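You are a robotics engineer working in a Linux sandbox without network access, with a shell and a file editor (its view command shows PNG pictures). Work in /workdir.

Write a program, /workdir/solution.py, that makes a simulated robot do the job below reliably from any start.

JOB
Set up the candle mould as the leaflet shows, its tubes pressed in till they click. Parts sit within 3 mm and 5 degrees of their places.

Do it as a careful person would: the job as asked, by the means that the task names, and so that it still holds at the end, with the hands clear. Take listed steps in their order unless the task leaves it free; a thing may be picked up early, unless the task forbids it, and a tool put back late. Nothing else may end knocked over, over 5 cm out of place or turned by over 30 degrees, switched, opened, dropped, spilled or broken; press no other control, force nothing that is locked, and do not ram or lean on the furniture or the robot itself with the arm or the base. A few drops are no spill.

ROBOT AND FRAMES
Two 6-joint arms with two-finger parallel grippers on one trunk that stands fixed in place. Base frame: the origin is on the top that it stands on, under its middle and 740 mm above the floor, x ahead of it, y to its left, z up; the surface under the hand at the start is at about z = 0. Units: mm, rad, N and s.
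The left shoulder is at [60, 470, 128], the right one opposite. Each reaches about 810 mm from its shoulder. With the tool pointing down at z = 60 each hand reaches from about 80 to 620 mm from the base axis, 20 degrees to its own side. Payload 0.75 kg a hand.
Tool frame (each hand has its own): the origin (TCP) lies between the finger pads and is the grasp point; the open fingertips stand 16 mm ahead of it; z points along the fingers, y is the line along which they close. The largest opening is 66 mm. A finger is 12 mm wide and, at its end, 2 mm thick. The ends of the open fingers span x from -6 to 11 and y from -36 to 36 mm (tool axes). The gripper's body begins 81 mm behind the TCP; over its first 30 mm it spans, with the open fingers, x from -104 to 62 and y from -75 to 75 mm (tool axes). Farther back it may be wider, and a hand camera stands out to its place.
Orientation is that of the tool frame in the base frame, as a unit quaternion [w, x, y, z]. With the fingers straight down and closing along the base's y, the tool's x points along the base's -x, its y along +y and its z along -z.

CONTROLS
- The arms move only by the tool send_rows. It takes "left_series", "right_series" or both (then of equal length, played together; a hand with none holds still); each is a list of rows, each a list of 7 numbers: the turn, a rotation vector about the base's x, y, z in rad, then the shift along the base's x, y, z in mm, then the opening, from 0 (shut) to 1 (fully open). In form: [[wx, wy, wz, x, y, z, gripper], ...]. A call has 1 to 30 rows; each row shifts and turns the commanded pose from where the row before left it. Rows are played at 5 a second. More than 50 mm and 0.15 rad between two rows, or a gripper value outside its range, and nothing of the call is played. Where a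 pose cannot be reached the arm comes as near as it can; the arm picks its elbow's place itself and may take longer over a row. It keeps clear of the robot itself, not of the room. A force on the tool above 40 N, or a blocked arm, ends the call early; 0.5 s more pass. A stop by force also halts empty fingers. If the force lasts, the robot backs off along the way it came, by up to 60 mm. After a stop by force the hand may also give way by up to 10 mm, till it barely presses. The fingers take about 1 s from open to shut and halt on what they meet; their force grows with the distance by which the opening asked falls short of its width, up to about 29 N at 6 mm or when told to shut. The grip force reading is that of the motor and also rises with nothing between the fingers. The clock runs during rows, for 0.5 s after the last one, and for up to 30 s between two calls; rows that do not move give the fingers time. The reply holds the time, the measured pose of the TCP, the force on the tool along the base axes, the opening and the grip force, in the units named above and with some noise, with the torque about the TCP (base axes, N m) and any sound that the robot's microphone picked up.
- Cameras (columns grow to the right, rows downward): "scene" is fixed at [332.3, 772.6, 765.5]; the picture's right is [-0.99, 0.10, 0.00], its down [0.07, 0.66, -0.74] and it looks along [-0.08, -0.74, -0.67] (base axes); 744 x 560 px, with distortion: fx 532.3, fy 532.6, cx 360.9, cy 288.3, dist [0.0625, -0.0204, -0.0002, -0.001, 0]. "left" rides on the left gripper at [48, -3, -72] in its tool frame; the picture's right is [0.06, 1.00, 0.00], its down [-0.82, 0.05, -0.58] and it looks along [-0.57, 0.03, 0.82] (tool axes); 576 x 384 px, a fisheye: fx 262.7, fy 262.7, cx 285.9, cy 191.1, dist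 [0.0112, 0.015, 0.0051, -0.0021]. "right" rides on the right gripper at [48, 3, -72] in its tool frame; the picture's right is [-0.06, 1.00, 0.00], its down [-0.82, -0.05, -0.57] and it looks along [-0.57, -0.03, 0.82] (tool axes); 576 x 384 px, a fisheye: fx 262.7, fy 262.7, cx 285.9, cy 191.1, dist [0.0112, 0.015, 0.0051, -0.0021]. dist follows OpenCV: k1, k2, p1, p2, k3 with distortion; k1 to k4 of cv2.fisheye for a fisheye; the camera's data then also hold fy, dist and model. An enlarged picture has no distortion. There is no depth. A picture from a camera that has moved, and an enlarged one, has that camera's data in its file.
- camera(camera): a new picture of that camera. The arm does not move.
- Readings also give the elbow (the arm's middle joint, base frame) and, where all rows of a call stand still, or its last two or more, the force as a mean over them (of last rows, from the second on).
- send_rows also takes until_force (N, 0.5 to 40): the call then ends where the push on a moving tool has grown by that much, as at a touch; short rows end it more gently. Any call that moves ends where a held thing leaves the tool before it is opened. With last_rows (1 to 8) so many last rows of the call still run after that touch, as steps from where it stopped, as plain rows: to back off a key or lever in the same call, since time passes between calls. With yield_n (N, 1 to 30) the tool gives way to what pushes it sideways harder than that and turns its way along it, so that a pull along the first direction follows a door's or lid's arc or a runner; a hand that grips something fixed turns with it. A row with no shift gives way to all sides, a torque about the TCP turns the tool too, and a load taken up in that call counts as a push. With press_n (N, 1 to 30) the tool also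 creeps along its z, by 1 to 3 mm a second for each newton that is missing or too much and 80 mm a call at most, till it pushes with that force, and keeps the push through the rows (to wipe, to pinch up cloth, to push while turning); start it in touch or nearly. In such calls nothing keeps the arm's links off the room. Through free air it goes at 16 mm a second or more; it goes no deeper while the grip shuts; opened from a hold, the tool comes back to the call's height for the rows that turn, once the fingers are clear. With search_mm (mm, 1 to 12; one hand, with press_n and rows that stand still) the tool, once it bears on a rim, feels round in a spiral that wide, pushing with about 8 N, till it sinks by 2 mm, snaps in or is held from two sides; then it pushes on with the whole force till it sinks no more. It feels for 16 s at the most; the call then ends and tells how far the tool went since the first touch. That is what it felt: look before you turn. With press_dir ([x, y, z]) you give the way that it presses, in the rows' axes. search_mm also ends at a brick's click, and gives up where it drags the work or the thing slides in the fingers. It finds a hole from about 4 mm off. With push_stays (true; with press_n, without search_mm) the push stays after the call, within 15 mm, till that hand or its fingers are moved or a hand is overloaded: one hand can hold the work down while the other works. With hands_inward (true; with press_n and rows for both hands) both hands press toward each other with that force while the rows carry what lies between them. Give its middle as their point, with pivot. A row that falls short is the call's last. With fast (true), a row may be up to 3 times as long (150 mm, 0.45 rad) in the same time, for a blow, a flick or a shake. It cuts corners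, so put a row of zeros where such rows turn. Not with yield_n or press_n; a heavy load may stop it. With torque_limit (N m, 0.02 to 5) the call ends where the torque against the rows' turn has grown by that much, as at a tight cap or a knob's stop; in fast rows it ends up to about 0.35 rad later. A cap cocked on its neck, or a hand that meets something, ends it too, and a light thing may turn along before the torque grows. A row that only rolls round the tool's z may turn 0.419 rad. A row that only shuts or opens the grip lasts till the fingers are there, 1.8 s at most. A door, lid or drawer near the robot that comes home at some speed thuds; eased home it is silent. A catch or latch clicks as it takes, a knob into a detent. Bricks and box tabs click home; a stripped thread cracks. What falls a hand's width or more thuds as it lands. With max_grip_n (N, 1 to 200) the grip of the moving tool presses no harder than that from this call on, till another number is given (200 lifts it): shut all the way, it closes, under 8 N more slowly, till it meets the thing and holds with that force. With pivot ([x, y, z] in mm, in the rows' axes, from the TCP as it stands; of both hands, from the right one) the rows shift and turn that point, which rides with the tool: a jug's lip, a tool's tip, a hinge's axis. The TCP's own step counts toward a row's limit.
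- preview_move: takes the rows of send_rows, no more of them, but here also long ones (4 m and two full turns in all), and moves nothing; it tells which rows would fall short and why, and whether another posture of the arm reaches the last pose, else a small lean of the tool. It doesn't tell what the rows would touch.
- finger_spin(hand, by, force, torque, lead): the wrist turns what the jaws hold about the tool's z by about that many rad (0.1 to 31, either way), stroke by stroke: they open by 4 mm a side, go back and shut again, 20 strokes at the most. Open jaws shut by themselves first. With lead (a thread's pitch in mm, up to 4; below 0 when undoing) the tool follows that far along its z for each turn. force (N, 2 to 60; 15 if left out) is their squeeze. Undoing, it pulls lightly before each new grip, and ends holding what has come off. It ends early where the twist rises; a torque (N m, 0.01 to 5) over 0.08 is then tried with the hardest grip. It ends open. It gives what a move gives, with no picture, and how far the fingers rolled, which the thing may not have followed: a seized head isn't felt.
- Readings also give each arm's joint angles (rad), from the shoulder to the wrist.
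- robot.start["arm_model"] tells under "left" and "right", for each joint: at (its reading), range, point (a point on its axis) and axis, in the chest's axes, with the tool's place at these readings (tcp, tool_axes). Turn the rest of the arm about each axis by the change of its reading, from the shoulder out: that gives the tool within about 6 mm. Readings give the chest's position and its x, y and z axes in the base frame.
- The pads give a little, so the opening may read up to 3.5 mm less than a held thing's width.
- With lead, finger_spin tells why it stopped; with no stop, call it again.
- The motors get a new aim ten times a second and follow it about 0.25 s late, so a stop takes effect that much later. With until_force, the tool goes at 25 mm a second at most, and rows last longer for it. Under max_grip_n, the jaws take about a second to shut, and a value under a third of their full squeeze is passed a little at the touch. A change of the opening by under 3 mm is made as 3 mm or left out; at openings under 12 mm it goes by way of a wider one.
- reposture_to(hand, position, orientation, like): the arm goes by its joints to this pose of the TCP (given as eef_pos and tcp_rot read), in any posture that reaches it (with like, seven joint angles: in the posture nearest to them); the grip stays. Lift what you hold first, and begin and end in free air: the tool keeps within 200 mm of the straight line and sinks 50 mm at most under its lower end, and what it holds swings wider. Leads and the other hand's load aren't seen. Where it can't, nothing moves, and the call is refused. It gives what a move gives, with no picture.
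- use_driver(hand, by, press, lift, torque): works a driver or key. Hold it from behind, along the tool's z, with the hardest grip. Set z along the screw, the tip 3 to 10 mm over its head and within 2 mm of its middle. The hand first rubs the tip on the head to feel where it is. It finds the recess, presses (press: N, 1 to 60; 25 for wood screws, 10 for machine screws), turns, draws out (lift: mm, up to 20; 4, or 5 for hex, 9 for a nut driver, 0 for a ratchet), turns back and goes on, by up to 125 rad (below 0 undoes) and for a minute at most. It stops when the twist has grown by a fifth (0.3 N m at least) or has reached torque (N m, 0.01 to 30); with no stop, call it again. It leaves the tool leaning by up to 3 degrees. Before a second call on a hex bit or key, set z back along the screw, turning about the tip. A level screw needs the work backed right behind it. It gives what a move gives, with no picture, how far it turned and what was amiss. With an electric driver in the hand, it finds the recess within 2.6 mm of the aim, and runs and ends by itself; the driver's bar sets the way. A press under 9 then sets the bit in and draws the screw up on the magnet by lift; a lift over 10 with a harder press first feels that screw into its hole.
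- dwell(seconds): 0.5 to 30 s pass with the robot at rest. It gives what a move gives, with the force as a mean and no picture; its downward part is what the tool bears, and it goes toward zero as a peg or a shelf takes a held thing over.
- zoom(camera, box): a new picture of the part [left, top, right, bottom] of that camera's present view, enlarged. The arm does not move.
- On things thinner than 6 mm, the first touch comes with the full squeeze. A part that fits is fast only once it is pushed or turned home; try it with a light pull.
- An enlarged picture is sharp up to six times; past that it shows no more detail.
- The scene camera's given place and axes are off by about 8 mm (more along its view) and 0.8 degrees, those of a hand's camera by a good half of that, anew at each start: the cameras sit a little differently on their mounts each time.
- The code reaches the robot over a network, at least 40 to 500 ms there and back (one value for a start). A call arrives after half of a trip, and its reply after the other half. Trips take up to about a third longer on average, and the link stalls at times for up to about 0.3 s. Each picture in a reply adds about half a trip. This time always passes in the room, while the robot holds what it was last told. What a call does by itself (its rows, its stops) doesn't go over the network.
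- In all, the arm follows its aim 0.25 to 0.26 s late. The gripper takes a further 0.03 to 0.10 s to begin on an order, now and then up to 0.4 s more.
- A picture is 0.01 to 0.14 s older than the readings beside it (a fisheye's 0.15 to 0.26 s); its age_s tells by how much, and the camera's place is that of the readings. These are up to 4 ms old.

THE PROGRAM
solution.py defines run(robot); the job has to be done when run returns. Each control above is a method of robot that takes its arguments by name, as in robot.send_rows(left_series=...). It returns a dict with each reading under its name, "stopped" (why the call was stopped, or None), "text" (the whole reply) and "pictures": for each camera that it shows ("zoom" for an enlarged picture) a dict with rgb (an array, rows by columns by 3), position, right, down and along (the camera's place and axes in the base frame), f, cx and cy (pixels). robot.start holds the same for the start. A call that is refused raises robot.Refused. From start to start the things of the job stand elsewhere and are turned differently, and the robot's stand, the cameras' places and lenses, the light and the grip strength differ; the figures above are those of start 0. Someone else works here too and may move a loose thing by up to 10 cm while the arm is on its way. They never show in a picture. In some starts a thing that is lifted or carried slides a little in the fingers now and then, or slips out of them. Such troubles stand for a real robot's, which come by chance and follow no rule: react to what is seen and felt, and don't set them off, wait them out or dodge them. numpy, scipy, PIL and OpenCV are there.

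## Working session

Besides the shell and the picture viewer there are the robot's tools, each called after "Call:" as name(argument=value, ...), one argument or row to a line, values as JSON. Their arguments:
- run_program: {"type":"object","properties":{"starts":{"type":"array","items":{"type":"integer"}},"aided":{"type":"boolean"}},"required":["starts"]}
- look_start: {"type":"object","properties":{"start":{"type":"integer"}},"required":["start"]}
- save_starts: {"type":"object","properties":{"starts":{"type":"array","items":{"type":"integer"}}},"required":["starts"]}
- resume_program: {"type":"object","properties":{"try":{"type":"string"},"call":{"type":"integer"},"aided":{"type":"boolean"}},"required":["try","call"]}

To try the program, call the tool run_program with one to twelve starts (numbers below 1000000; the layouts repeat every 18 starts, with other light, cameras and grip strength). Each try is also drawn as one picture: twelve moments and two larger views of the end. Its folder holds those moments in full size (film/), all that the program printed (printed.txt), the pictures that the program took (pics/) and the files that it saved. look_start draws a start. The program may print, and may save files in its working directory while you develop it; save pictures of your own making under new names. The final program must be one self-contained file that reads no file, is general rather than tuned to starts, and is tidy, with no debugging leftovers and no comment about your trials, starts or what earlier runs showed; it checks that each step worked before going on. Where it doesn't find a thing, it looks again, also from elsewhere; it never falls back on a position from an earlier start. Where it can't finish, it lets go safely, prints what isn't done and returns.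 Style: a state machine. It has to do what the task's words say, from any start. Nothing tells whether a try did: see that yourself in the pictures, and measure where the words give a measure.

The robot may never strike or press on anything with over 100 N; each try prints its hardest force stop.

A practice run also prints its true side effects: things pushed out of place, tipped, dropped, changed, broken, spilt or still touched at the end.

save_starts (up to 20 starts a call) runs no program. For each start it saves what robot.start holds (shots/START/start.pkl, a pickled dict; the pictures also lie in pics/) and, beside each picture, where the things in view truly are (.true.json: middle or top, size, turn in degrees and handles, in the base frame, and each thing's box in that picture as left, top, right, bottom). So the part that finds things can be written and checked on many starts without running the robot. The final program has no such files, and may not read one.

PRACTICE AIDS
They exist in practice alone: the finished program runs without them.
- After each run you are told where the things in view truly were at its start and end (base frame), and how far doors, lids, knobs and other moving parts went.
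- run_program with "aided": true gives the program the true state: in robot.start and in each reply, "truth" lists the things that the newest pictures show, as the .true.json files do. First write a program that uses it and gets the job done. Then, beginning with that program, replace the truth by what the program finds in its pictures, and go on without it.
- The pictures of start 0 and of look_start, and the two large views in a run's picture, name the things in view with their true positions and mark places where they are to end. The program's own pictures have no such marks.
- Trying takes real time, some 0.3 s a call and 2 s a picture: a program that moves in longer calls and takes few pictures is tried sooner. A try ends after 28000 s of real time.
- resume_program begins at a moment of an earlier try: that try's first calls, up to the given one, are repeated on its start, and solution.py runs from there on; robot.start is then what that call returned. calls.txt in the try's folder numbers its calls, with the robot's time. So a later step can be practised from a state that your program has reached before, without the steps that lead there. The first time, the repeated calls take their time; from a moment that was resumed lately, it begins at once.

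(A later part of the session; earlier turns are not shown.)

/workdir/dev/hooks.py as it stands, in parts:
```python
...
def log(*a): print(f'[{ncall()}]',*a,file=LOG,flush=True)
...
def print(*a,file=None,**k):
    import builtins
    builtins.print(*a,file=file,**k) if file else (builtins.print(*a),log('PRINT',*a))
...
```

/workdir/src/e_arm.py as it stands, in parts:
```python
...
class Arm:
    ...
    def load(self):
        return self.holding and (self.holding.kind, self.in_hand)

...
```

```bash
cd /workdir; cat src/i_plan.py src/j_scout.py
```

```text
# ------------------------------------------------------------------ choosing grasps

SEATS = {"tube": SOCKET_FLOOR, "pan": SOCKET_FLOOR + FLANGE_TOP, "bar": SOCKET_FLOOR + FLANGE_TOP + SADDLE_FLOOR}
SEATS["pin"] = SEATS["bar"] + BAR_HEIGHT - PIN_SHAFT
ENTRIES = {"tube": SOCKET_RIM - SOCKET_FLOOR, "pan": TUBE_LENGTH - FLANGE_TOP,     # how deep each goes in
           "bar": SADDLE_TOP - SADDLE_FLOOR, "pin": PIN_SHAFT}
WIDTHS = {"tube": 25.9, "pan": 52.9, "bar": 16.1, "pin": 15.6}
LIFTS = {"tube": 40, "pan": 40, "bar": 40, "pin": PIN_BLOCK_TOP + 10}
HOVER = 45.0
DETOUR = 200.0      # the cost of having to lay a part down and take it anew
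PADS, TIPS = np.array([3, 0, 5.5]), np.array([3.4, 0, 15.5])    # in the tool's axes


@dataclass
class Grasp:
    tool: np.ndarray    # the tool's pose in the part's axes
    cost: float


def side_grasp(height, dip, depth, cost):
    """Across a round part; with the part upright, the tool dips below level and has its camera on top."""
    turn = spin(1, (90 + dip) * DEG) @ spin(2, np.pi)
    return Grasp(pose(Z * height, turn) @ pose(Z * depth - TIPS), cost)


def top_grasp(along, height, lean, cost):
    """Across a long part from above; leaning raises the camera."""
    tip = (along, 0, height + 5 * abs(np.sin(lean * DEG)))
    return Grasp(pose(tip, spin(1, (180 + lean) * DEG)) @ pose(-TIPS), cost)


GRASPS = {
    "tube": [side_grasp(height, dip, 10, abs(height - 84) / 12 + abs(dip - 27) / 7)
             for height in (60, 72, 84, 93) for dip in (5, 13, 20, 27, 35, 43)],
    "pin": [side_grasp(PIN_LENGTH - 9, dip, depth, abs(dip - 40) / 8 + 6.5 - depth)
            for dip in (10, 20, 30, 40, 50) for depth in (6.5, 4)],
    "pan": [top_grasp(along, 3.5, lean, abs(along) / 12 + abs(lean - 10) / 10)
            for along in (-40, -20, 0, 20, 40) for lean in (-25, -10, 0, 10, 20, 30)],
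    "bar": [top_grasp(along, 4.0, lean, abs(along) / 12 + abs(lean - 10) / 10)
            for along in (-50, -25, 0, 25, 50) for lean in (-25, -10, 0, 10, 20, 30)]}


def alike(kind):
    """The turns that leave a part looking the same."""
    return pose(turn=spin(2, np.arange(0, 360, 15 if kind in ROUND else 180) * DEG))


def release_gap(kind):
    return min(WIDTHS[kind] + 14, FULL_GAP)


def backed(tool, distance):
    return tool @ pose(-Z * distance)


def ease(q):
    """Grows as a posture nears the ends of the joints' ranges."""
    spare = np.minimum(q - JOINT_LOW, JOINT_HIGH - q)
    return (np.maximum(1 - spare / np.array([0.3, 0.2, 0.35, 0.2, 0.2, 0.2]), 0) ** 2).sum(-1) * 5


def crowding(room):
    """Grows as the room around the hand shrinks."""
    return np.where(room > 1.5, 40 / (np.clip(room, 1.5, 30) + 1), np.inf)


@dataclass
class Plan:
    cost: float
    arm: Arm
    thing: Thing
    grasp: np.ndarray       # the tool's pose in the thing's axes as it lies
    gap: float
    goal: np.ndarray = None  # the pose that the thing is to get
    slot: float = None


class Planner:
    def __init__(self, room):
        self.room = room

    def seat(self, kind, slot):
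        return self.room.one("base").T @ pose((slot, 0, SEATS[kind]))

    def track_costs(self, arm, tracks, gap, **things):
        """For runs of tool poses (..., step, 4, 4): how good each is; infinite if the arm can't follow it."""
        q = arm.solve(tracks)
        smooth = np.abs(np.diff(q, axis=-2)).max((-1, -2)) < 0.9
        q[~smooth] = np.nan
        room = self.room.clearance(arm, q, gap, other_arm=False, **things).min(-1)
        return np.where(smooth, crowding(room) + ease(np.nan_to_num(q)).max(-1), np.inf)

    def taking(self, arm, thing, grasps):
        """For each grasp: its least cost, with the tool's pose on the thing and the opening for that."""
        tools = np.array([alike(thing.kind) @ grasp.tool for grasp in grasps])
        at = thing.T @ tools
        lift = LIFTS[thing.kind]
        tracks = np.stack([backed(at, HOVER), backed(at, HOVER / 2), at, shifted(at, Z * lift / 2),
                           shifted(at, Z * lift)], -3)
        gaps = np.unique(np.minimum(WIDTHS[thing.kind] + np.array([7, 12, 20]), FULL_GAP))
        costs = np.array([self.track_costs(arm, tracks, gap, handled=thing) + 40 / (gap - WIDTHS[thing.kind])
                          for gap in gaps])
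        costs += 12 * np.abs(at[..., 2, 1])
        best = [np.unravel_index(costs[:, g].argmin(), costs[:, g].shape) for g in range(len(grasps))]
        return [(costs[k, g, turn] + grasps[g].cost, tools[g, turn], gaps[k]) for g, (k, turn) in enumerate(best)]

    def setting(self, arm, thing, grasps, goals, depth):
        """For each tool pose on a part: the least cost of setting it down at a goal, and the pose for that."""
        goals = (np.reshape(goals, (-1, 1, 4, 4)) @ alike(thing.kind)).reshape(-1, 4, 4)
        at = goals @ np.array(grasps)[:, None]
        tracks = np.stack([shifted(at, Z * (depth + 20)), shifted(at, Z * depth / 2), at,
                           backed(at, HOVER / 2), backed(at, HOVER)], -3)
        costs = self.track_costs(arm, tracks, release_gap(thing.kind), gone=thing)
        return costs.min(1), goals[costs.argmin(1)]

    def finished(self, plans, slots):
        """These ways to hold one part in one hand, each with every slot that it can be set into."""
        found = []
        for slot in slots if plans else ():
            arm, thing = plans[0].arm, plans[0].thing
            seat = self.seat(thing.kind, slot)
            if self.room.is_free(thing, seat):
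                costs, goals = self.setting(arm, thing, [p.grasp for p in plans], seat, ENTRIES[thing.kind])
                found += [replace(plan, cost=plan.cost + cost, goal=goal, slot=slot)
                          for plan, cost, goal in zip(plans, costs, goals) if np.isfinite(cost)]
        return found

    def plans(self, thing, slots):
        """Ways to take the thing and set it into one of the slots; at a high cost, to take it only."""
        found = []
        for arm in self.room.rig.arms:
            takes = [Plan(cost, arm, thing, tool, gap) for cost, tool, gap
                     in self.taking(arm, thing, GRASPS[thing.kind]) if np.isfinite(cost)]
            found += self.finished(takes, slots) + [replace(plan, cost=plan.cost + DETOUR) for plan in takes]
        return found

    def resting_place(self, arm, slots):
        """A free place on the table for the held part, if possible one from which it can be set in."""
        thing = arm.holding
        spots = np.array([(x, arm.side * y, 10) for x in range(150, 460, 30) for y in range(-90, 460, 30)], float)
        free = np.min([shape.distance(apply(inv(T), spots)) for shape, T in
                       self.room.fixed + self.room.scenery(thing)], 0)
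        merit = np.minimum(free, 150) - 0.15 * np.linalg.norm(spots - (320, arm.side * 200, 10), axis=1)
        options = []
        for spot, rest in itertools.product(spots[np.argsort(-merit)[:12:3]], RESTS[thing.kind]):
            goals = [flat_pose(*spot[:2], yaw) @ rest for yaw in np.arange(0, 360, 30) * DEG]
            for goal in [goal for goal in goals if self.room.is_free(thing, goal, 12)]:
                (cost,), (goal,) = self.setting(arm, thing, [inv(arm.in_hand)], goal, 20)
                options.append((cost, goal))
        options = sorted((option for option in options if np.isfinite(option[0])), key=lambda option: option[0])
        for _, goal in options[:16:2]:
            thing.T = goal
            if any(plan.slot is not None for plan in self.plans(thing, slots)):
                return goal
        return options[0][1] if options else None


# ------------------------------------------------------------------ looking

WANTED = {"leaflet": 1, "pin block": 1, "pin": 3, "tube block": 1, "pan": 1, "bar": 1, "tube": 3}
# For the left hand, mirrored for the right: the camera's place, its target (None: the base) and
# the bearing of its picture's top. The varied postures are what tells the joints' offsets apart.
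SURVEY = (((270, 110, 400), None, -75), ((210, 300, 420), None, -60), ((130, 260, 400), (80, 220, 0), -140),
          ((150, 250, 390), None, 120), ((330, 450, 400), (320, 440, 0), 50),
          ((440, 240, 400), (470, 200, 0), 15), ((400, 170, 400), None, 0))


def ways_to_lie(thing):
    """The poses that look alike from afar."""
    if thing.kind in ROUND and abs(thing.T[2, 2]) > 0.9:
        up = flat_pose(*thing.middle[:2], 0)
        return [thing.T] if thing.kind == "pin" else [up, up @ pose(Z * TUBE_LENGTH, spin(0, np.pi))]
    centre = apply(thing.T, thing.shape.bounds()[0])
    frame = flat_pose(*centre[:2], yaw_of(thing.T[:3, 2 if thing.kind in ROUND else 0]))
    return [frame @ rest for rest in RESTS[thing.kind]]


def surround(shape, T, margin):
    points = apply(T, shape.points[::3])
    return np.vstack([points + margin * way for way in (X, -X, Y, -Y)])


class Scout:
    """Finds the things and measures their poses with the hands' cameras."""

    def __init__(self, rig, room):
        self.rig, self.room, self.calibration = rig, room, Calibration(rig.arms)

    def park(self, arm):
        home = arm.solve(pose((330, arm.side * 450, 330), spin(1, np.pi - 0.5)))
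        if np.abs(arm.q - home).max() > 0.15:
            self.room.go(arm, home)

    def take_turn(self, arm):
        self.park(self.rig.other(arm))

    def tour(self, arm):
        """Pictures of this arm's side of the table, taken from above everything."""
        self.take_turn(arm)
        self.rig.set_gap(arm, FULL_GAP)
        mirror, calibration = np.array([1, arm.side, 1]), self.calibration
        for eye, target, bearing in SURVEY:
            centre = calibration.base.T[:3, 3] if calibration.base else (230, 0, 0)
            q = self.room.viewpoints(arm, eye * mirror, centre if target is None else target * mirror, TALLEST)
            if len(q):
                tops = -(arm.chain(q)[0] @ arm.mount)[:, :3, 1]
                self.room.go(arm, q[np.argmax(tops @ (rot(Z * bearing * DEG) @ X * mirror))], TALLEST)
                yield self.rig.view(arm)

    def calibrate(self, view):
        arm, calibration = view.arm, self.calibration
        if not calibration.knows_mount(arm):
            tips = np.array(list(itertools.product(both(18), both(48), (16, -22))))
            calibration.see_fingers(self.rig.view(arm, apply(arm.tool, tips)))
        if not calibration.sightings:
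            found = Chart([place_view(view)], reach=400).matches("base", 1, 0.6)
            calibration.base = Thing("base", found[0][1]) if found else None
        base = calibration.base
        if base and len(Outline(place_view(view), base.shape, base.T, [view.fingers]).points) > 350:
            calibration.see_base(self.rig.view(arm, surround(base.shape, base.T, 40)))

    def first_survey(self):
        views = []
        for arm in self.rig.arms:
            for view in self.tour(arm):
                views.append(view)
                self.calibrate(view)
        if min(map(self.calibration.count, self.rig.arms)) < 2:
            return False
        self.room.things = [self.calibration.base]
        chart = Chart([place_view(view) for view in views])
        self.room.table = chart.table_outline()
        find_things(chart, self.room, {**WANTED, "tube": 0})
        self.calibration.see_landmarks(views, self.room)
        self.find([place_view(view) for view in views])
        return True

    def missing(self):
        return {kind: count - len(self.room.all(kind)) for kind, count in WANTED.items()}

    def find(self, views, middle=(270, 0), reach=630):
        if max(self.missing().values()) > 0:
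            find_things(Chart(views, middle, reach), self.room, self.missing())

    def refresh(self, view):
        """Forget the loose things that are not where they were, and find them anew in the view."""
        for thing in list(self.room.things):
            if thing.slot is None and thing.kind in MARKS and thing is not view.arm.holding:
                if agreement([view], thing, self.room.fixed + self.room.scenery(thing), "table") > 0.6:
                    self.room.things.remove(thing)
        self.find([view], view.eye, 420)

    def face(self, point, arms=None, distance=250.0, without=()):
        """Bring a camera to look down at a point; gives that arm."""
        options = []
        for arm in arms or self.rig.arms:
            inward = unit((arm.shoulder - point) * (1, 1, 0))
            for far, back, aside in itertools.product((1, 1.3), (0, 0.3, 0.6), (0, -0.3, 0.3)):
                eye = point + far * distance * unit(Z + back * inward + aside * np.cross(Z, inward))
                hidden = any(shape.blocks(apply(inv(T), [point]), apply(inv(T), eye))[0]
                             for shape, T in self.room.fixed + self.room.scenery(*without))
                for q in self.room.viewpoints(arm, eye, point, SAFE_HEIGHT)[::2]:
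                    cost = np.abs(q - arm.q).sum() + ease(q) + 5 * (far + back + abs(aside)) + 20 * hidden
                    options.append((cost + np.linalg.norm(point - arm.shoulder) / 60, arm, q))
        if not options:
            raise Stopped("no camera can look there")
        _, arm, q = min(options, key=lambda option: option[0])
        self.take_turn(arm)
        self.rig.set_gap(arm, FULL_GAP)
        self.room.go(arm, q)
        return arm

    def search_views(self, near):
        """Pictures of the place where something was lost, then of its surroundings, then of the whole table."""
        for way in (0 * X, X, Y, -X, -Y) if near is not None else ():
            try:
                yield self.rig.view(self.face(near + 150 * way, distance=320))
            except Stopped:
                continue
        for arm in self.rig.arms:
            yield from self.tour(arm)

    def fit(self, view, thing, ways, T=None):
        parts = self.room.all("tube") + self.room.all("base") if thing.kind == "stand" else [thing]
        others = [view.fingers, *self.room.scenery(*parts, view.arm.holding)]
        if view.arm.holding not in (None, thing):
            others.append((view.arm.holding.shape, view.tool @ view.arm.in_hand))
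        return fit_shape([(view, others)], thing.shape, thing.T if T is None else T, ways)

    def examine(self, thing):
        """Look closely at a loose thing to learn which way round it lies."""
        arm = self.face(thing.middle, without=[thing])
        view = self.rig.view(arm, surround(thing.shape, thing.T, 18))
        fits = [self.fit(view, thing, table_ways(T, thing.middle, 3.5, 4), T) for T in ways_to_lie(thing)]
        best = max(fits, key=lambda fit: fit.evidence)
        thing.sure = best.good(0.6)
        if thing.sure:
            thing.T = best.T
        return thing.sure

    def measure(self, arm, thing, view=None, play=1.0):
        """The pose of a thing close to the hand as that hand's camera sees it, or None."""
        view = view or self.rig.view(arm, surround(thing.shape, thing.T, 10))
        for shift, turn in ((2.5, 1.5), (6, 5)):
            ways = np.vstack([table_ways(thing.T, thing.middle, shift, turn, 1.3 * play),
                              turns(thing.T, thing.middle, X * 0.4 * play * DEG, Y * 0.4 * play * DEG)])
            fit = self.fit(view, thing, ways)
            if fit.good(0.6):
                return fit.T
        return None

    def fit_held(self, arm, view, in_hand, play):
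        T, (x, y, z) = view.tool @ in_hand, view.tool[:3, :3].T
        ways = np.vstack([slides(x * 2.5 * play, z * 2 * play, y * 0.5),
                          turns(T, apply(view.tool, PADS), y * 2.5 * play * DEG, z * 1.5 * DEG, x * DEG)])
        return fit_shape([(view, [view.fingers])], arm.holding.shape, T, ways)

    def measure_held(self, arm, view):
        """Update the pose of the held part in the hand, if it is near the one expected."""
        fit = self.fit_held(arm, view, arm.in_hand, 1)
        if not fit.good(0.8):
            fit = max(fit, self.fit_held(arm, view, arm.in_hand, 2.5), key=lambda f: f.merit)
        if fit.good(0.68):
            arm.in_hand = inv(view.tool) @ fit.T
        return fit.good(0.68)

    def find_held(self, arm):
        """Look for the held part in all the ways that it may have swung and slid between the fingers."""
        shape = arm.holding.shape
        if self.measure_held(arm, self.rig.view(arm, surround(shape, arm.carried, 12))):
            return True
        swings = pose(PADS, spin(1, np.arange(-180, 180, 10) * DEG)) @ pose(-PADS) @ arm.in_hand
        slid = {"tube": (0, -18, 25, 50), "pin": (0,)}.get(arm.holding.kind, (-25, 0, 25))
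        along = Z if arm.holding.kind in ROUND else X
        guesses = [swing @ pose(along * slide) for swing in swings for slide in slid]
        view = self.rig.view(arm, np.vstack([apply(arm.tool @ T, shape.points[::9]) for T in guesses]))
        guesses.sort(key=lambda T: -rough_match(view, shape, view.tool @ T, [view.fingers]))
        best = max((self.fit_held(arm, view, T, 2.5) for T in guesses[:24]), key=lambda fit: fit.evidence)
        if best.good(0.6):
            arm.in_hand = inv(view.tool) @ best.T
        return self.measure_held(arm, self.rig.view(arm, surround(shape, arm.carried, 12)))
```

```bash
cd /workdir/runs; ls; echo; cat 015_start42/out.txt | tail -20; tail -5 015_start42/calls.txt; ls 015_start42; echo; cat 015_start36/out.txt | cut -c1-200 | head -90
```

```text
002_start1
003_start7
004_start7
005_start25
005_start43
005_start7
006_start7
007_start18
008_start18
009_start20
010_start19
010_start21
010_start22
010_start23
010_start24
010_start26
010_start27
010_start28
011_start38
012_start39
012_start41
012_start56
013_start41
013_start56
014_start56
015_start36
015_start37
015_start40
015_start42
015_start44
015_start47

[0] >> survey 0s 
[43] [('base', 305, 50), ('leaflet', 666, 19), ('pin block', 428, 179), ('pin', 440, 119), ('pin', 420, 239), ('pin', 431, 179), ('tube block', 275, 320), ('pan', 147, -255), ('bar', 330, -179), ('tube', 210, -70), ('tube', 207, 31), ('tube', 238, 84)]
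[43] >> choose 88s 
[45]    fit1 examine tube 0.51 n204 m0.32 [ 0.  -0.   0.4  0.4 -2.   1.5]
[45]    fit2 examine tube 0.76 n205 m0.45 [ 0.  -0.   0.4 -0.4 -1.   2.1]
[47]    fit3 examine tube 0.65 n133 m0.32 [-0.  -0.   1.   6.1  5.2  1.5]
[47]    fit4 examine tube 0.82 n188 m0.49 [-0.   0.   0.9  2.4  3.5  1.5]
44 101.7 s send_rows
45 101.9 s zoom
46 105.1 s send_rows
47 105.3 s zoom
48 108.7 s send_rows
calls.txt
film
film.png
fits
out.txt
pics
printed.txt
solution.py
state_43.pkl

[0] >> survey 0s 
[42] [('base', 189, 52), ('leaflet', -186, 28), ('pin block', 9, -179), ('pin', 12, -238), ('pin', 7, -178), ('pin', 1, -118), ('tube block', 301, -162), ('pan', 299, 395), ('bar', 22, 196), ('tube', 
[42] >> choose 82s 
[44]    fit1 examine tube 0.82 n208 m0.56 [-0.   0.   2.5  3.1 -2.7  0.9]
[44]    fit2 examine tube 0.63 n204 m0.40 [ 0.  -0.   2.6 -2.3 -1.6  0.6]
[48]    fit3 examine tube 0.81 n206 m0.48 [ 0.   0.  -0.7 -0.3 -1.4  1.2]
[48]    fit4 examine tube 0.59 n205 m0.35 [ 0.  -0.  -0.8  1.1 -0.1  0.7]
[51]    fit5 examine tube 0.52 n205 m0.31 [ 0.   0.   3.1  0.8 -2.4  0.7]
[51]    fit6 examine tube 0.71 n203 m0.49 [-0.  -0.   3.2 -4.9  1.3  0.8]
[51] >> take 116s ('right', 'tube', array([ 314., -252.,   16.]), -60.0, np.float64(6.9), np.float64(45.9))
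[56]    fit7 measure tube 0.98 n232 m0.70 [ 0.3 -0.1  0.1 -0.8 -0.3 -1. ]
[58]    fit8 measure tube 0.99 n228 m0.70 [ 0.  -0.   0.   0.4 -0.   0.2]
[59]    settle 3.0 -> [ 0.1  0.6 -0.6] [0.1 0.1 0. ] 1
[62]    settle 1.6 -> [1.  0.3 0.4] [ 0.2 -0.1  0.1] 2
[64] >> carry 148s 
[65]    fit9 measure_held tube 0.96 n224 m0.72 [ 0.2 -0.1  0.1 -0.5  0.6  0.8]
[67] >> set_in 159s 
[68]    fit10 measure_held tube 0.98 n224 m0.69 [-0.  -0.   0.   0.  -0.1  0. ]
[68]    fit11 measure base 0.92 n236 m0.65 [ 0.2 -0.1  0.   0.2 -0.4  1.9]
[73]    settle 1.7 -> [-0.1  1.5  1.6] [ 0.4 -0.   0.1] 3
[74]    fit12 measure_held tube 0.97 n224 m0.69 [-0.   0.  -0.  -0.  -0.1  0. ]
[74]    fit13 measure base 0.89 n259 m0.64 [ 0.2 -0.   0.  -0.  -0.6  1.5]
[78]    settle 1.5 -> [ 0.4 -1.5 -2.6] [-0.4 -0.1 -0. ] 3
[79]    fit14 measure_held tube 0.96 n224 m0.68 [-0.  -0.  -0.   0.  -0.1 -0. ]
[79]    fit15 measure base 0.94 n263 m0.65 [ 0.2  0.   0.   0.  -0.5  1.7]
[80]    settle 1.2 -> [ 0.1 -0.2 -1.2] [-0.  -0.  -0.1] 0
[81]    fit16 measure_held tube 0.97 n224 m0.68 [ 0.   0.   0.  -0.   0.1 -0. ]
[81]    fit17 measure base 0.91 n263 m0.64 [ 0.2  0.1  0.  -0.  -0.6  1.7]
[81]    lined [ 0.   0.  -0.   0.   0.  19.6] [0.1, 0.5, -2.5] 25.1 23.9 []
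[82]    lowered True [ 0.4 -0.1  0.3 -0.1  2.4  0.9] [-0.1, 1.8, -1.9] 25.1 23.8 []
[82] >> press 186s 
[83]    push 14 [ 0.   0.5  0.  -0.8 -0.2 -0.6] [-0.42, -0.03, 8.72] 25.1 23.9 []
[84]    push 24 [ 0.   0.4 -0.2 -0.2  0.2 -0.9] [0.48, 0.26, 13.65] 25.1 24.4 []
[85]    push 31 [-0.5  0.2 -0.4  1.1 -1.4 -3.7] [-0.43, -0.16, 14.31] 25.1 24.6 []
[86]    push 38 [-1.   0.5 -0.3 -0.1 -3.2 -9. ] [0.14, 1.31, 15.45] 25.1 23.7 []
[87]    push 45 [ -2.1   0.6  -0.6   0.   -7.1 -15. ] [1.08, 0.72, 15.81] 25.1 23.9 []
[91]    fit18 measure base 0.87 n405 m0.60 [ 0.3 -0.   0.   0.2 -0.3  1.2]
[91]    fit19 measure tube 0.95 n179 m0.60 [ 1.5 -0.2 -0.  -0.2  3.8 14.8]
[91]    inspect True tube [0. 0. 0. 0. 0. 0.]
[91] PRINT press: the tube has not clicked
[91] >> recover 205s 
[91] >> choose 205s 
[91] >> take 205s ('left', 'tube', array([190.,  -8.,  80.]), -60.0, np.float64(4.6), np.float64(45.9))
[97]    fit20 measure tube 0.98 n206 m0.68 [-0.1  0.2  0.   0.3  0.6  2.6]
[99]    fit21 measure tube 0.98 n206 m0.70 [-0.   0.1 -0.  -0.4 -0.3 -0.1]
[103]    settle 6.1 -> [-0.7  0.4  1.2] [-0.2 -0.  -0. ] 4
[106]    settle 1.6 -> [-0.1  0.3 -0.1] [ 0.1  0.1 -0.2] 2
[108] >> carry 251s 
[109]    fit22 measure_held tube 0.96 n222 m0.66 [-0.5  0.2 -0.1  0.2 -0.5 -0.4]
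[110] >> set_in 255s 
[111]    fit23 measure_held tube 0.95 n222 m0.66 [-0.1  0.  -0.  -0.1 -0.1 -0. ]
[111]    fit24 measure base 0.82 n215 m0.55 [-0.1 -0.5 -0.2  0.4  0.6  2. ]
[116]    settle 1.6 -> [ 0.7 -0.4 -0.2] [ 0.  -0.   0.1] 3
[117]    fit25 measure_held tube 0.95 n222 m0.66 [ 0.  -0.1  0.   0.2  0.1  0. ]
[117]    fit26 measure base 0.86 n153 m0.56 [-0.1 -0.3 -0.3  0.7  0.5  1.8]
[117]    lined [ 0.1 -0.1  0.   0.5 -0.1 20.7] [-1.3, 0.1, -1.3] 25.1 23.9 []
[118]    lowered True [ 0.1  0.   0.   0.5 -0.6  0.1] [-0.9, 2.9, 0.3] 25.1 24.3 []
[118] >> press 270s 
[119]    push 14 [ 0.1  0.4  0.  -0.6 -0.1 -0.5] [-3.93, 7.44, 9.24] 25.1 23.7 []
[120]    push 24 [ 0.   0.8  0.2 -1.5 -0.6 -0.9] [-0.84, 3.35, 14.42] 25.1 23.5 []
[121]    push 31 [ 0.1  1.1  0.5 -1.7 -1.2 -3.8] [0.01, 1.3, 15.0] 25.1 24.0 []
[122]    push 38 [ 0.6  1.1  0.6 -2.5  0.1 -8.8] [-0.08, 1.13, 15.06] 25.1 23.6 []
[123]    push 45 [  1.4   1.1   0.9  -2.5   1.6 -16.1] [1.72, -2.48, 14.6] 24.3 24.1 []
[127]    fit27 measure base 0.92 n229 m0.60 [ 0.1  0.2 -0.3  0.5  0.9  1.9]
[127]    fit28 measure tube 0.42 n196 m0.26 [-1.8 -1.5 -0.   2.9 -1.3  5.9]
[127]    fit29 measure tube 0.45 n195 m0.25 [-1.4 -3.  -1.1  4.7 -0.9  4.6]
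[127]    inspect None tube [  1.6   1.3  -0.   -2.2   2.1 -13.8]
[127] PRINT press: the tube has not clicked
[127] >> recover 289s 
[127] >> choose 289s 
[130]    fit30 examine tube 0.33 n119 m0.20 [ 0.   0.   0.   1.2  3.7 -0.9]
[130]    fit31 examine tube 0.47 n40 m0.22 [ 0.   0.  -0.   2.9 -0.3  0.8]
[130] PRINT choose: the tube is not where it was
[130] >> recover 296s 
[130] >> choose 296s 
[130] >> search 296s 
[151] [('base', 189, 52), ('leaflet', -186, 28), ('pin block', 9, -179), ('pin', 12, -238), ('pin', 7, -178), ('pin', 1, -118), ('tube block', 301, -162), ('pan', 299, 395), ('bar', 22, 196), ('tube',
[151] >> choose 356s 
[154]    fit32 examine tube 0.18 n208 m0.09 [-0.   0.   3.7  7.  -5.9 -0. ]
[154]    fit33 examine tube 0.00 n0 m-inf [0. 0. 0. 0. 0. 0.]
[154] PRINT choose: the tube is not where it was
[154] >> recover 367s 
[154] >> choose 367s 
[154] >> search 367s 
[158] [('base', 189, 52), ('leaflet', -186, 28), ('pin block', 9, -179), ('pin', 12, -238), ('pin', 7, -178), ('pin', 1, -118), ('tube block', 301, -162), ('pan', 299, 395), ('bar', 22, 196), ('tube',
[158] >> choose 375s 
[160]    fit34 examine tube 0.00 n0 m-inf [0. 0. 0. 0. 0. 0.]
[160]    fit35 examine tube 0.00 n0 m-inf [0. 0. 0. 0. 0. 0.]
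[160] PRINT choose: the tube is not where it was
[160] >> recover 380s 
```

```bash
cd /workdir/runs; dmesg 2>/dev/null | tail -5; cat /sys/fs/cgroup/memory.events 2>/dev/null; cat /sys/fs/cgroup/memory.peak 2>/dev/null; cat ../dev/rec.py; for s in 37 40 44 47; do echo == $s; grep -E "lined|lowered|PRINT|END" 015_start$s/out.txt | cut -c1-150; done
```

```text
import pickle,time,os,glob
class Rec:
    def __init__(s,robot): s.r=robot; s.log=[]; s.Refused=robot.Refused; s.start=robot.start; s.add('start',{},robot.start)
    def add(s,n,k,r):
        d={a:b for a,b in r.items() if a!='pictures'}
        d['pictures']={c:{a:b for a,b in p.items() if a!='rgb' or n=='start'} for c,p in r.get('pictures',{}).items()}
        s.log.append((n,k,d))
    def __getattr__(s,n):
        def f(**k):
            try: r=getattr(s.r,n)(**k)
            except s.Refused as e:
                s.log.append((n,k,{'refused':str(e),'pictures':{}})); raise
            s.add(n,k,r); return r
        return f
    def save(s): pickle.dump(s.log,open('log.pkl','wb'))
def rundir(run):
    if isinstance(run,int): return sorted(glob.glob(f'/workdir/runs/*_start{run}'))[-1]
    return f'/workdir/runs/{run}'
def load_log(run):
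    import cv2
    d=rundir(run); L=pickle.load(open(d+'/log.pkl','rb'))
    files=sorted([f for f in glob.glob(d+'/pics/*.png') if not os.path.basename(f).startswith('000_')],key=lambda f:int(os.path.basename(f).split('_')[0]))
    need=[(i,c,p) for i,(n,k,r) in enumerate(L) for c,p in r['pictures'].items() if 'rgb' not in p]
    for (i,c,p),f in zip(need,files[-len(need):]):
        assert f.endswith(c+'.png'),(i,c,f)
        p['rgb']=cv2.imread(f)[:,:,::-1]; p['file']=f
    return L
class End(BaseException): pass
class Replay:
    class Refused(Exception): pass
    def __init__(s,run,stop=None): s.log=load_log(run); s.start=s.log[0][2]; s.i=0; s.stop=stop or len(s.log)-1
    def __getattr__(s,n):
        def f(**k):
            if s.i>=s.stop: raise End('end of log')
            s.i+=1; m,kk,r=s.log[s.i]
            if m!=n: raise End(f'diverged at {s.i}: {n} vs {m}')
            if 'refused' in r: raise s.Refused(r['refused'])
            return r
        return f
== 37
[71]    lined [ 0.1 -0.2  0.   0.1 -0.2 20.6] [-0.8, -1.5, -1.9] 25.1 33.0 []
[72]    lowered True [ 0.   0.1 -0.2  0.3 -0.4  0.3] [0.7, 0.2, -1.3] 25.1 32.9 []
[102]    lined [-0.   0.  -0.  -0.2 -0.  21.4] [-0.4, -0.6, -1.8] 24.0 32.9 []
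[103]    lowered False [ 0.9  0.6  0.1 -1.4  2.6 11.1] [3.5, 3.4, 5.7] 24.0 32.8 []
[103] PRINT set_in: the tube does not go in
[110]    lined [-0.1 -0.1  0.   0.6  0.3 20.1] [2.5, 4.2, -1.6] 24.0 32.3 []
[111]    lowered False [ 0.9  0.7  0.1 -0.6  1.3 11. ] [1.4, -1.3, 5.1] 24.0 32.7 []
[111] PRINT set_in: the tube does not go in
[119]    lined [ 0.1  0.1  0.  -0.4  0.4 20.2] [-5.0, -5.6, -1.6] 24.0 33.4 []
[120]    lowered True [ 0.1  0.5  0.   0.4  0.7 -0.6] [4.9, 7.0, -1.0] 24.0 32.5 []
[151]    lined [ 0.3 -0.2  0.   0.7 -0.3 20.2] [4.5, 4.5, -0.9] 25.1 33.0 []
[152]    lowered True [-0.1  0.3 -0.1 -0.2 -0.1  0.1] [0.3, 0.4, -1.6] 25.1 32.4 []
[183]    lined [-0.   0.1 -0.1  0.6  0.4 12.1] [-2.3, 4.6, -3.1] 53.7 32.9 []
[184]    lowered False [-0.6 -0.1 -0.   1.1 -1.6  5.8] [0.0, 2.9, 6.2] 53.7 32.2 []
[184] PRINT set_in: the pan does not go in
[194]    lined [-0.5  0.  -0.1 -0.2  0.3 12.7] [1.3, -4.3, -0.1] 53.7 32.3 []
[195]    lowered True [-0.2 -0.2 -0.1 -0.5  0.9  1.1] [0.5, -2.0, 1.5] 53.7 32.5 []
[226]    lined [ 0.3  0.   0.1  0.1  0.2 14.4] [0.5, 0.6, -0.7] 15.2 33.1 []
[227]    lowered False [-0.6 -0.1  0.1  0.8 -1.6  4.5] [-0.1, 0.4, 2.8] 15.2 33.1 ['heard: pop']
[227] PRINT set_in: the bar does not go in
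[242]    lined [-0.2  0.   0.  -0.  -0.9 15.1] [1.1, -0.8, -0.2] 15.2 32.6 []
[243]    lowered True [-0.4 -0.2  0.4  1.  -0.8  4. ] [-0.6, 1.3, 1.5] 15.2 33.2 ['heard: pop']
[279]    lined [ -0.1   0.1   0.   -0.9  -0.2 134.2] [0.6, 1.7, 0.5] 14.5 33.2 []
[282]    lowered True [-0.  -0.1 -0.5  0.9 -3.3  0.9] [-1.4, 0.5, 0.5] 14.5 33.3 []
[306]    lined [ -0.    0.   -0.    0.5   0.7 135.1] [0.6, -0.3, -0.1] 14.3 33.0 []
[309]    lowered True [-0.1 -0.4 -0.1 -0.3 -1.2  1.4] [0.9, 2.8, 1.5] 14.3 32.8 []
[337]    lined [  0.1   0.    0.   -0.2  -0.1 135.5] [-0.7, -0.5, -1.6] 14.3 33.1 []
[340]    lowered True [ 0.  -0.   0.1  0.7  0.4  1.8] [-1.6, 2.0, 1.7] 14.3 33.7 ['heard: pop']
[344] END real 920 cpu 89 heard [(75, 'heard: snap'), (123, 'heard: snap'), (155, 'heard: snap'), (227, 'heard: pop'), (228, 'heard: snap'), (243, 'he
== 40
[74]    lined [-0.  -0.1 -0.  -0.6  0.3 20.4] [3.9, -4.9, -1.9] 25.1 29.1 []
[75]    lowered False [-0.7  0.4 -0.  -1.2 -2.5  7.5] [-1.4, 4.3, 3.3] 25.1 29.1 []
[75] PRINT set_in: the tube does not go in
[85]    lined [ 0.2 -0.1  0.  -0.1  0.6 22. ] [0.1, -1.0, -1.2] 25.1 29.0 []
[86]    lowered True [-0.  -0.2 -0.4 -0.2  0.8  0.3] [1.9, -2.7, -0.9] 25.1 28.9 []
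[116]    lined [-0.2  0.1  0.  -0.6 -0.4 19.5] [0.3, 1.4, -2.2] 25.1 29.0 []
[117]    lowered True [-0.3 -0.3  0.1  0.7 -0.7  1.1] [0.4, 2.9, -1.1] 25.1 29.5 []
[148]    lined [ 0.2 -0.2  0.  -0.3 -0.  20.5] [1.4, -0.5, -2.9] 24.0 28.4 []
[149]    lowered True [ 0.   0.  -0.2  2.5 -0.6  0.4] [1.7, 5.9, -2.6] 24.0 28.9 []
[181]    lined [-0.  -0.3 -0.   0.7  0.1 11.6] [3.8, 4.1, -1.7] 53.5 29.0 []
[182]    lowered True [ 0.3  0.   0.3 -0.2  0.6  1.3] [2.8, 4.9, 2.3] 53.5 29.0 []
[209]    lined [ 0.1  0.1 -0.4 -0.4  0.2 14.8] [1.9, 2.4, 0.0] 15.1 28.5 []
[210]    lowered True [ 0.5 -0.   0.2 -0.2  1.2  3.9] [1.8, 2.1, 4.0] 15.1 28.4 []
[252]    lined [ -0.1  -0.1  -0.    1.2  -0.5 135.1] [3.1, -3.9, 1.1] 14.4 28.9 []
[255]    lowered True [-0.1 -0.  -0.5 -0.9 -0.8  0.3] [-0.3, 0.7, -1.7] 14.4 28.7 []
[294]    lined [  0.   -0.2   0.    0.3   0.2 134. ] [2.5, -3.3, 2.6] 14.5 29.2 []
[297]    lowered True [-0.2  0.2  0.  -2.   0.2  3. ] [-0.6, 0.1, -0.1] 14.5 29.0 []
[329]    lined [  0.1   0.1   0.   -0.4   0.4 135.1] [2.4, 1.6, 0.8] 14.4 28.7 []
[332]    lowered True [ 0.1 -0.3  0.2  1.   1.5  1.6] [0.3, 1.0, 0.1] 14.4 29.2 []
[336] END real 860 cpu 89 heard [(89, 'heard: snap'), (120, 'heard: snap'), (152, 'heard: snap')]
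== 44
[72]    lined [-0.4 -0.1 -0.  -0.3 -0.3 21.9] [1.6, -1.0, -1.7] 25.1 30.0 []
[73]    lowered True [-0.4 -0.1 -0.  -1.3 -1.7  0.6] [3.0, -3.0, -0.9] 25.1 29.5 []
[110]    lined [-0.2  0.2  0.   0.4 -0.4 20.8] [1.0, -0.8, -0.5] 25.1 30.3 []
[111]    lowered True [-0.4 -0.3 -0.2  0.2 -1.1  1.9] [0.1, 1.6, -0.4] 25.0 29.8 []
[143]    lined [-0.2 -0.1  0.   0.1  0.4 22.6] [-2.3, 9.9, -2.1] 24.1 29.9 []
[144]    lowered True [ 0.   0.1 -0.3 -0.3 -0.5  0.8] [-1.0, 4.0, 0.1] 24.1 29.8 []
[192]    lined [ 0.  -0.1 -0.1  0.6  0.4 11.7] [-3.1, -3.8, -4.4] 53.7 30.0 []
[193]    lowered True [ 0.4 -0.1 -0.   0.6  0.9  1.2] [2.7, 2.6, 0.9] 53.7 29.6 []
[223]    lined [ 0.1  0.3 -0.  -0.   0.1 13.4] [0.3, 0.1, -0.4] 15.3 29.9 []
[224]    lowered True [ 0.4 -0.2  0.2 -0.4  0.4  0.6] [5.7, 7.6, 4.3] 15.3 29.6 []
[258]    lined [ -0.1  -0.1  -0.   -0.7   0.  135.6] [-1.0, 2.3, -2.1] 14.3 29.8 []
[261]    lowered True [-0.2  0.3 -0.1 -1.4 -1.4  0.8] [2.1, -0.9, -0.2] 14.3 29.7 []
[284]    lined [  0.   -0.1   0.   -0.1   0.1 136.6] [2.9, -1.9, 0.6] 14.3 30.3 []
[287]    lowered True [ 0.1 -0.1 -0.1 -0.5  1.2  1.1] [1.4, 0.4, -0.3] 14.3 30.3 []
[316]    lined [  0.   -0.    0.    0.4  -0.3 135.5] [1.4, -0.4, -1.2] 14.2 30.2 []
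[319]    lowered True [-0.1 -0.1 -0.  -0.4  0.4  1.4] [-3.1, -2.7, -1.7] 14.2 30.1 []
[323] END real 868 cpu 80 heard [(76, 'heard: snap'), (114, 'heard: snap'), (147, 'heard: snap')]
== 47
[50] PRINT choose: the tube is not where it was
[87]    lined [ 0.1  0.3  0.  -0.1  0.4 19.6] [0.6, -1.4, -1.0] 24.1 24.2 []
[88]    lowered True [ 0.  -0.3  0.1  1.6 -0.2  1.1] [0.3, -0.2, -1.6] 24.1 23.6 []
[120]    lined [ 0.1  0.1 -0.   0.3  0.5 20.3] [1.2, 0.9, -1.7] 25.2 24.0 []
[121]    lowered True [-0.3 -0.3  0.   1.5 -1.6  2.2] [0.9, -0.3, 0.7] 25.2 24.4 []
[147] PRINT take: stopped in row 7 (left hand): the held thing left the tool; the commanded pose is now the measured one
[176]    lined [ 0.  -0.1  0.  -0.1  0.3 20.1] [0.0, -0.7, -1.5] 25.2 23.7 []
[177]    lowered True [-0.3  0.1  0.1  1.3 -0.9  1.8] [0.7, 0.5, 2.1] 25.2 24.5 []
[186] PRINT press: the tube has not clicked
[208]    lined [ 0.2 -0.   0.  -0.3  0.6 19.6] [0.3, 0.5, -2.1] 25.2 23.9 []
[209]    lowered True [-0.6  0.   0.2  1.2 -0.9  1.7] [-0.9, 0.9, 0.4] 25.2 24.0 []
[243]    lined [-0.2 -0.  -0.2 -0.   0.   9.9] [2.1, 4.3, -0.9] 53.5 23.5 []
[244]    lowered True [ 0.1 -0.   0.  -0.7  0.8  0.9] [3.1, 6.0, 4.0] 53.5 23.6 []
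[287]    lined [ 0.1 -0.1  0.1  0.8  1.4 15.4] [0.6, 0.6, -1.5] 15.4 24.1 ['heard: pop']
[288]    lowered False [ 1.9 -0.9  0.2  0.8  1.9 15. ] [-2.6, -3.1, 8.0] 15.4 23.7 ['heard: snap']
[288] PRINT set_in: the bar does not go in
[306]    lined [ 0.5  0.   0.   0.4  1.  14.9] [1.1, 0.3, -0.1] 15.4 23.9 []
[307]    lowered False [ 1.3 -0.4  0.3  0.3  2.5  9.8] [-0.5, 1.3, 7.0] 15.4 23.4 ['heard: pop, pop']
[307] PRINT set_in: the bar does not go in
[327]    lined [ 0.1  0.  -0.2  0.1  0.4 14.6] [2.6, 6.8, 0.3] 15.4 24.6 []
[328]    lowered False [ 1.3 -0.6 -0.   0.   1.2 10.1] [-2.2, -1.4, 6.0] 15.4 24.0 []
[328] PRINT set_in: the bar does not go in
[362]    lined [ 0.1 -0.1 -0.1  0.1  0.7 15.4] [1.7, 4.1, 0.5] 15.4 23.8 []
[363]    lowered False [ 1.1 -0.5  0.2 -0.3  1.2 10.4] [0.4, 2.8, 7.0] 15.4 24.1 []
[363] PRINT set_in: the bar does not go in
[393]    lined [-0.3  0.1 -0.  -0.5 -1.6 14.2] [-2.1, -4.6, -3.9] 15.4 23.9 []
[394]    lowered True [ 0.4 -0.4  0.2  1.7  2.   1.7] [3.8, 5.7, 1.8] 15.4 24.1 ['heard: pop']
[440]    lined [  0.1   0.   -0.   -0.4  -0.3 134.2] [0.2, -2.5, 1.7] 14.6 23.8 []
[443]    lowered True [-0.3  0.3  0.2 -2.2 -0.5  1.6] [-0.4, -0.1, -2.4] 14.6 23.9 []
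[474]    lined [ -0.   -0.1   0.    0.4   0.2 135.8] [-0.4, 0.7, -0.7] 14.3 24.1 []
[477]    lowered True [-0.3  0.3 -0.2 -2.2 -2.3  2.4] [-1.3, -0.6, -0.4] 14.3 23.6 []
[498] PRINT set_in: the pin has shifted in the fingers
[501] PRINT carry: the pin cannot be made out in the hand
[504] PRINT carry: the pin cannot be made out in the hand
[507] PRINT carry: the pin cannot be made out in the hand
[510] PRINT carry: the pin cannot be made out in the hand
[513] PRINT carry: the pin cannot be made out in the hand
[516] PRINT carry: the pin cannot be made out in the hand
[519] PRINT carry: the pin cannot be made out in the hand
[522] PRINT carry: the pin cannot be made out in the hand
[525] PRINT carry: the pin cannot be made out in the hand
[525] END real 1214 cpu 122 heard [(90, 'heard: snap'), (126, 'heard: snap'), (215, 'heard: snap'), (287, 'heard: pop'), (288, 'heard: snap'), (307, '
```

```bash
cd /workdir/runs; for d in 01[0-5]_*; do [ -f $d/out.txt ] && echo $d $(grep END $d/out.txt | sed -e "s/heard: //g; s/'//g" | cut -c1-400); done; cat 015_start37/printed.txt | tail; sed -n '/^\[2[0-4][0-9]\]/p' 015_start37/out.txt | cut -c1-170
```

```text
010_start19
010_start21
010_start22
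010_start23
010_start24
010_start26
010_start27
010_start28
011_start38
012_start39
012_start41
012_start56
013_start41 [105] END real 196 cpu 43 heard [(83, snap)]
013_start56 [278] END real 417 cpu 65 heard [(80, snap), (115, snap), (149, snap)]
014_start56
015_start36 [242] END real 751 cpu 94 heard []
015_start37 [344] END real 920 cpu 89 heard [(75, snap), (123, snap), (155, snap), (227, pop), (228, snap), (243, pop), (340, pop), (341, snap)]
015_start40 [336] END real 860 cpu 89 heard [(89, snap), (120, snap), (152, snap)]
015_start42
015_start44 [323] END real 868 cpu 80 heard [(76, snap), (114, snap), (147, snap)]
015_start47 [525] END real 1214 cpu 122 heard [(90, snap), (126, snap), (215, snap), (287, pop), (288, snap), (307, pop, pop), (308, snap), (377, pop, pop), (378, snap), (394, pop)]
set_in: the tube does not go in
set_in: the tube does not go in
set_in: the pan does not go in
set_in: the bar does not go in
[200]    fit60 examine bar 0.95 n278 m0.75 [ 0.   0.  -0.  -1.3  1.   0.9]
[200]    fit61 examine bar 0.80 n204 m0.43 [-0.   0.  -0.   0.7  1.6 -4.4]
[200]    fit62 examine bar 0.87 n216 m0.44 [-0.   0.  -0.   0.8  1.6 -4.6]
[200]    fit63 examine bar 0.96 n236 m0.75 [-0.   0.  -0.  -1.3  1.   0.5]
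[200] >> take 428s ('left', 'bar', array([145., 137.,  11.]), 0.0, np.float64(11.6), np.float64(36.1))
[206]    fit64 measure bar 0.97 n304 m0.77 [-0.  -0.2  0.   2.  -0.5  0.6]
[208]    fit65 measure bar 0.98 n230 m0.74 [ 0.  -0.1  0.  -0.1 -0.1 -0.2]
[209]    settle 3.7 -> [-0.2 -0.6  0.6] [-0.4 -0.1  0.1] 1
[212]    settle 1.3 -> [-0.3  0.5 -0.9] [ 0.1 -0.  -0. ] 2
[214] >> carry 459s 
[215]    fit66 measure_held bar 0.95 n292 m0.71 [-0.6 -0.2  0.  -0.6 -0.6 -0.3]
[217] >> set_in 472s 
[218]    fit67 measure_held bar 0.95 n292 m0.71 [-0.1 -0.4 -0.   0.1  0.1  0.2]
[218]    fit68 measure pan 0.93 n239 m0.68 [ 0.  -0.1  0.1 -1.9 -0.2  1.3]
[223]    settle 1.5 -> [-1.1 -0.5  0.5] [-0.2  0.2 -0.1] 3
[224]    fit69 measure_held bar 0.95 n288 m0.68 [-0.  -0.3 -0.   0.1  0.   0.1]
[224]    fit70 measure pan 0.89 n231 m0.67 [-0.1  0.1  0.1 -1.7  0.3  1.2]
[225]    settle 0.4 -> [-0.1  0.3 -0.3] [ 0.3 -0.   0.1] 0
[226]    fit71 measure_held bar 0.95 n288 m0.68 [-0.  0.  0. -0.  0. -0.]
[226]    fit72 measure pan 0.91 n227 m0.68 [-0.1 -0.   0.1 -1.9  0.3  1.2]
[226]    lined [ 0.3  0.   0.1  0.1  0.2 14.4] [0.5, 0.6, -0.7] 15.2 33.1 []
[227]    lowered False [-0.6 -0.1  0.1  0.8 -1.6  4.5] [-0.1, 0.4, 2.8] 15.2 33.1 ['heard: pop']
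[227] PRINT set_in: the bar does not go in
[227] >> recover 488s 
[228] >> carry 490s 
[229]    fit73 measure_held bar 0.92 n286 m0.68 [-2.6 -0.  -0.1  0.  -0.5  0.2]
[230] >> set_in 493s 
[231]    fit74 measure_held bar 0.91 n283 m0.68 [-0.   0.1 -0.  -0.   0.  -0. ]
[231]    fit75 measure pan 0.94 n240 m0.67 [-0.1 -0.1 -0.1 -1.6 -0.1  1.1]
[236]    settle 1.2 -> [-0.1 -2.5  0.9] [-0.4  0.  -0.1] 3
[237]    fit76 measure_held bar 0.95 n282 m0.68 [ 0.1 -0.1  0.   0.  -0.  -0. ]
[237]    fit77 measure pan 0.91 n227 m0.68 [-0.1 -0.  -0.  -1.4  0.2  1.5]
[241]    settle 1.1 -> [-0.3 -0.7  0.1] [-0.1  0.   0. ] 3
[242]    fit78 measure_held bar 0.95 n284 m0.68 [-0.   0.  -0.  -0.   0.   0.1]
[242]    fit79 measure pan 0.92 n224 m0.69 [-0.1 -0.  -0.  -1.6  0.4  1.3]
[242]    lined [-0.2  0.   0.  -0.  -0.9 15.1] [1.1, -0.8, -0.2] 15.2 32.6 []
[243]    lowered True [-0.4 -0.2  0.4  1.  -0.8  4. ] [-0.6, 1.3, 1.5] 15.2 33.2 ['heard: pop']
[243] >> release 514s 
[246]    fit80 measure pan 0.88 n388 m0.64 [-0.2  0.5 -0.  -1.6  0.2  1.6]
[246]    fit81 measure bar 0.96 n302 m0.72 [ 0.5 -0.7 -0.4 -0.3  0.9 -3.8]
[246]    inspect True bar [0. 0. 0. 0. 0. 0.]
[246] >> choose 519s 
[246] >> take 519s ('right', 'pin', array([  95., -309.,  144.]), -60.0, np.float64(8.4), np.float64(35.6))
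```

```bash
cd /workdir/runs; ls 015_start37 015_start37/film; ls 015_start37/pics | tail -3; cat > /workdir/tmp/txt.py <<'E'
import pickle,sys
L=pickle.load(open(f'/workdir/runs/{sys.argv[1]}/log.pkl','rb'))
for i in map(int,sys.argv[2:]):
    n,k,r=L[i]; print(i,n,{a:(b if not a.endswith('series') else len(b)) for a,b in k.items()}); print(r.get('text'))
E
python3 /workdir/tmp/txt.py 015_start37 227 228 | cut -c1-220
```

```text
015_start37:
calls.txt
film
film.png
fits
log.pkl
out.txt
pics
printed.txt
solution.py
state_103.pkl
state_104.pkl
state_106.pkl
state_111.pkl
state_112.pkl
state_114.pkl
state_120.pkl
state_124.pkl
state_127.pkl
state_141.pkl
state_144.pkl
state_152.pkl
state_156.pkl
state_159.pkl
state_162.pkl
state_175.pkl
state_178.pkl
state_184.pkl
state_185.pkl
state_187.pkl
state_195.pkl
state_198.pkl
state_200.pkl
state_214.pkl
state_217.pkl
state_227.pkl
state_228.pkl
state_230.pkl
state_243.pkl
state_246.pkl
state_260.pkl
state_262.pkl
state_282.pkl
state_285.pkl
state_298.pkl
state_300.pkl
state_309.pkl
state_312.pkl
state_328.pkl
state_331.pkl
state_340.pkl
state_343.pkl
state_42.pkl
state_48.pkl
state_61.pkl
state_64.pkl
state_72.pkl
state_76.pkl
state_79.pkl
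state_93.pkl
state_96.pkl

015_start37/film:
00_0s.png
01_30s.png
02_59s.png
03_110s.png
04_140s.png
05_179s.png
06_229s.png
07_284s.png
08_360s.png
09_503s.png
10_623s.png
11_742s.png
383_zoom.png
390_zoom.json
390_zoom.png
227 send_rows {'left_series': 11}
clock: 488.3
left_eef_pos: [192.9, 10.7, 170.2]
left_tcp_rot: [-0.113, -0.679, 0.715, -0.12]
left_wrist_force: [-0.1, 0.4, 2.8]
left_wrist_torque: [0.18, 0.07, 0.01]
left_opening: 15.2
left_grip_force: 33.1
left_joint angles: [1.246, 0.209, 0.0, 1.529, 0.115, 1.091, 2.73]
left_elbow: [98.1, 355.9, 408.8]
right_eef_pos: [335.5, -448.6, 334.4]
right_tcp_rot: [0.262, -0.004, 0.965, -0.004]
right_wrist_force: [-0.2, 0.4, -0.3]
right_wrist_torque: [0.01, -0.02, -0.02]
right_opening: 40.0
right_grip_force: 0.0
right_joint angles: [0.127, -0.562, 0.0, 1.819, -0.072, 1.361, 0.115]
right_elbow: [-49.1, -484.1, 413.9]
left joints allow a turn about the tool's z of: [5.76, -0.349]
chest position: [-0.0, 0.0, 127.8]
chest axes: [[1.0, 0.0, 0.0], [0.0, 1.0, 0.0], [0.0, 0.0, 1.0]]
heard: pop
228 send_rows {'left_series': 6}
clock: 490.4
left_eef_pos: [193.7, 10.9, 195.5]
left_tcp_rot: [-0.112, -0.68, 0.714, -0.124]
left_wrist_force: [2.0, -2.7, -0.1]
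left_wrist_torque: [0.09, 0.07, -0.08]
left_opening: 15.2
left_grip_force: 32.7
left_joint angles: [1.246, 0.194, 0.0, 1.468, 0.106, 1.161, 2.74]
left_elbow: [97.1, 360.0, 411.0]
right_eef_pos: [335.5, -448.6, 334.4]
right_tcp_rot: [0.262, -0.004, 0.965, -0.004]
right_wrist_force: [0.5, 0.2, 0.9]
right_wrist_torque: [-0.02, -0.02, -0.01]
right_opening: 40.0
right_grip_force: 0.1
right_joint angles: [0.127, -0.562, 0.0, 1.819, -0.072, 1.361, 0.115]
right_elbow: [-49.1, -484.1, 413.9]
left joints allow a turn about the tool's z of: [5.76, -0.175]
chest position: [-0.0, 0.0, 127.8]
chest axes: [[1.0, 0.0, 0.0], [0.0, 1.0, 0.0], [0.0, 0.0, 1.0]]
heard: snap
```

View /workdir/runs/015_start37/film.png

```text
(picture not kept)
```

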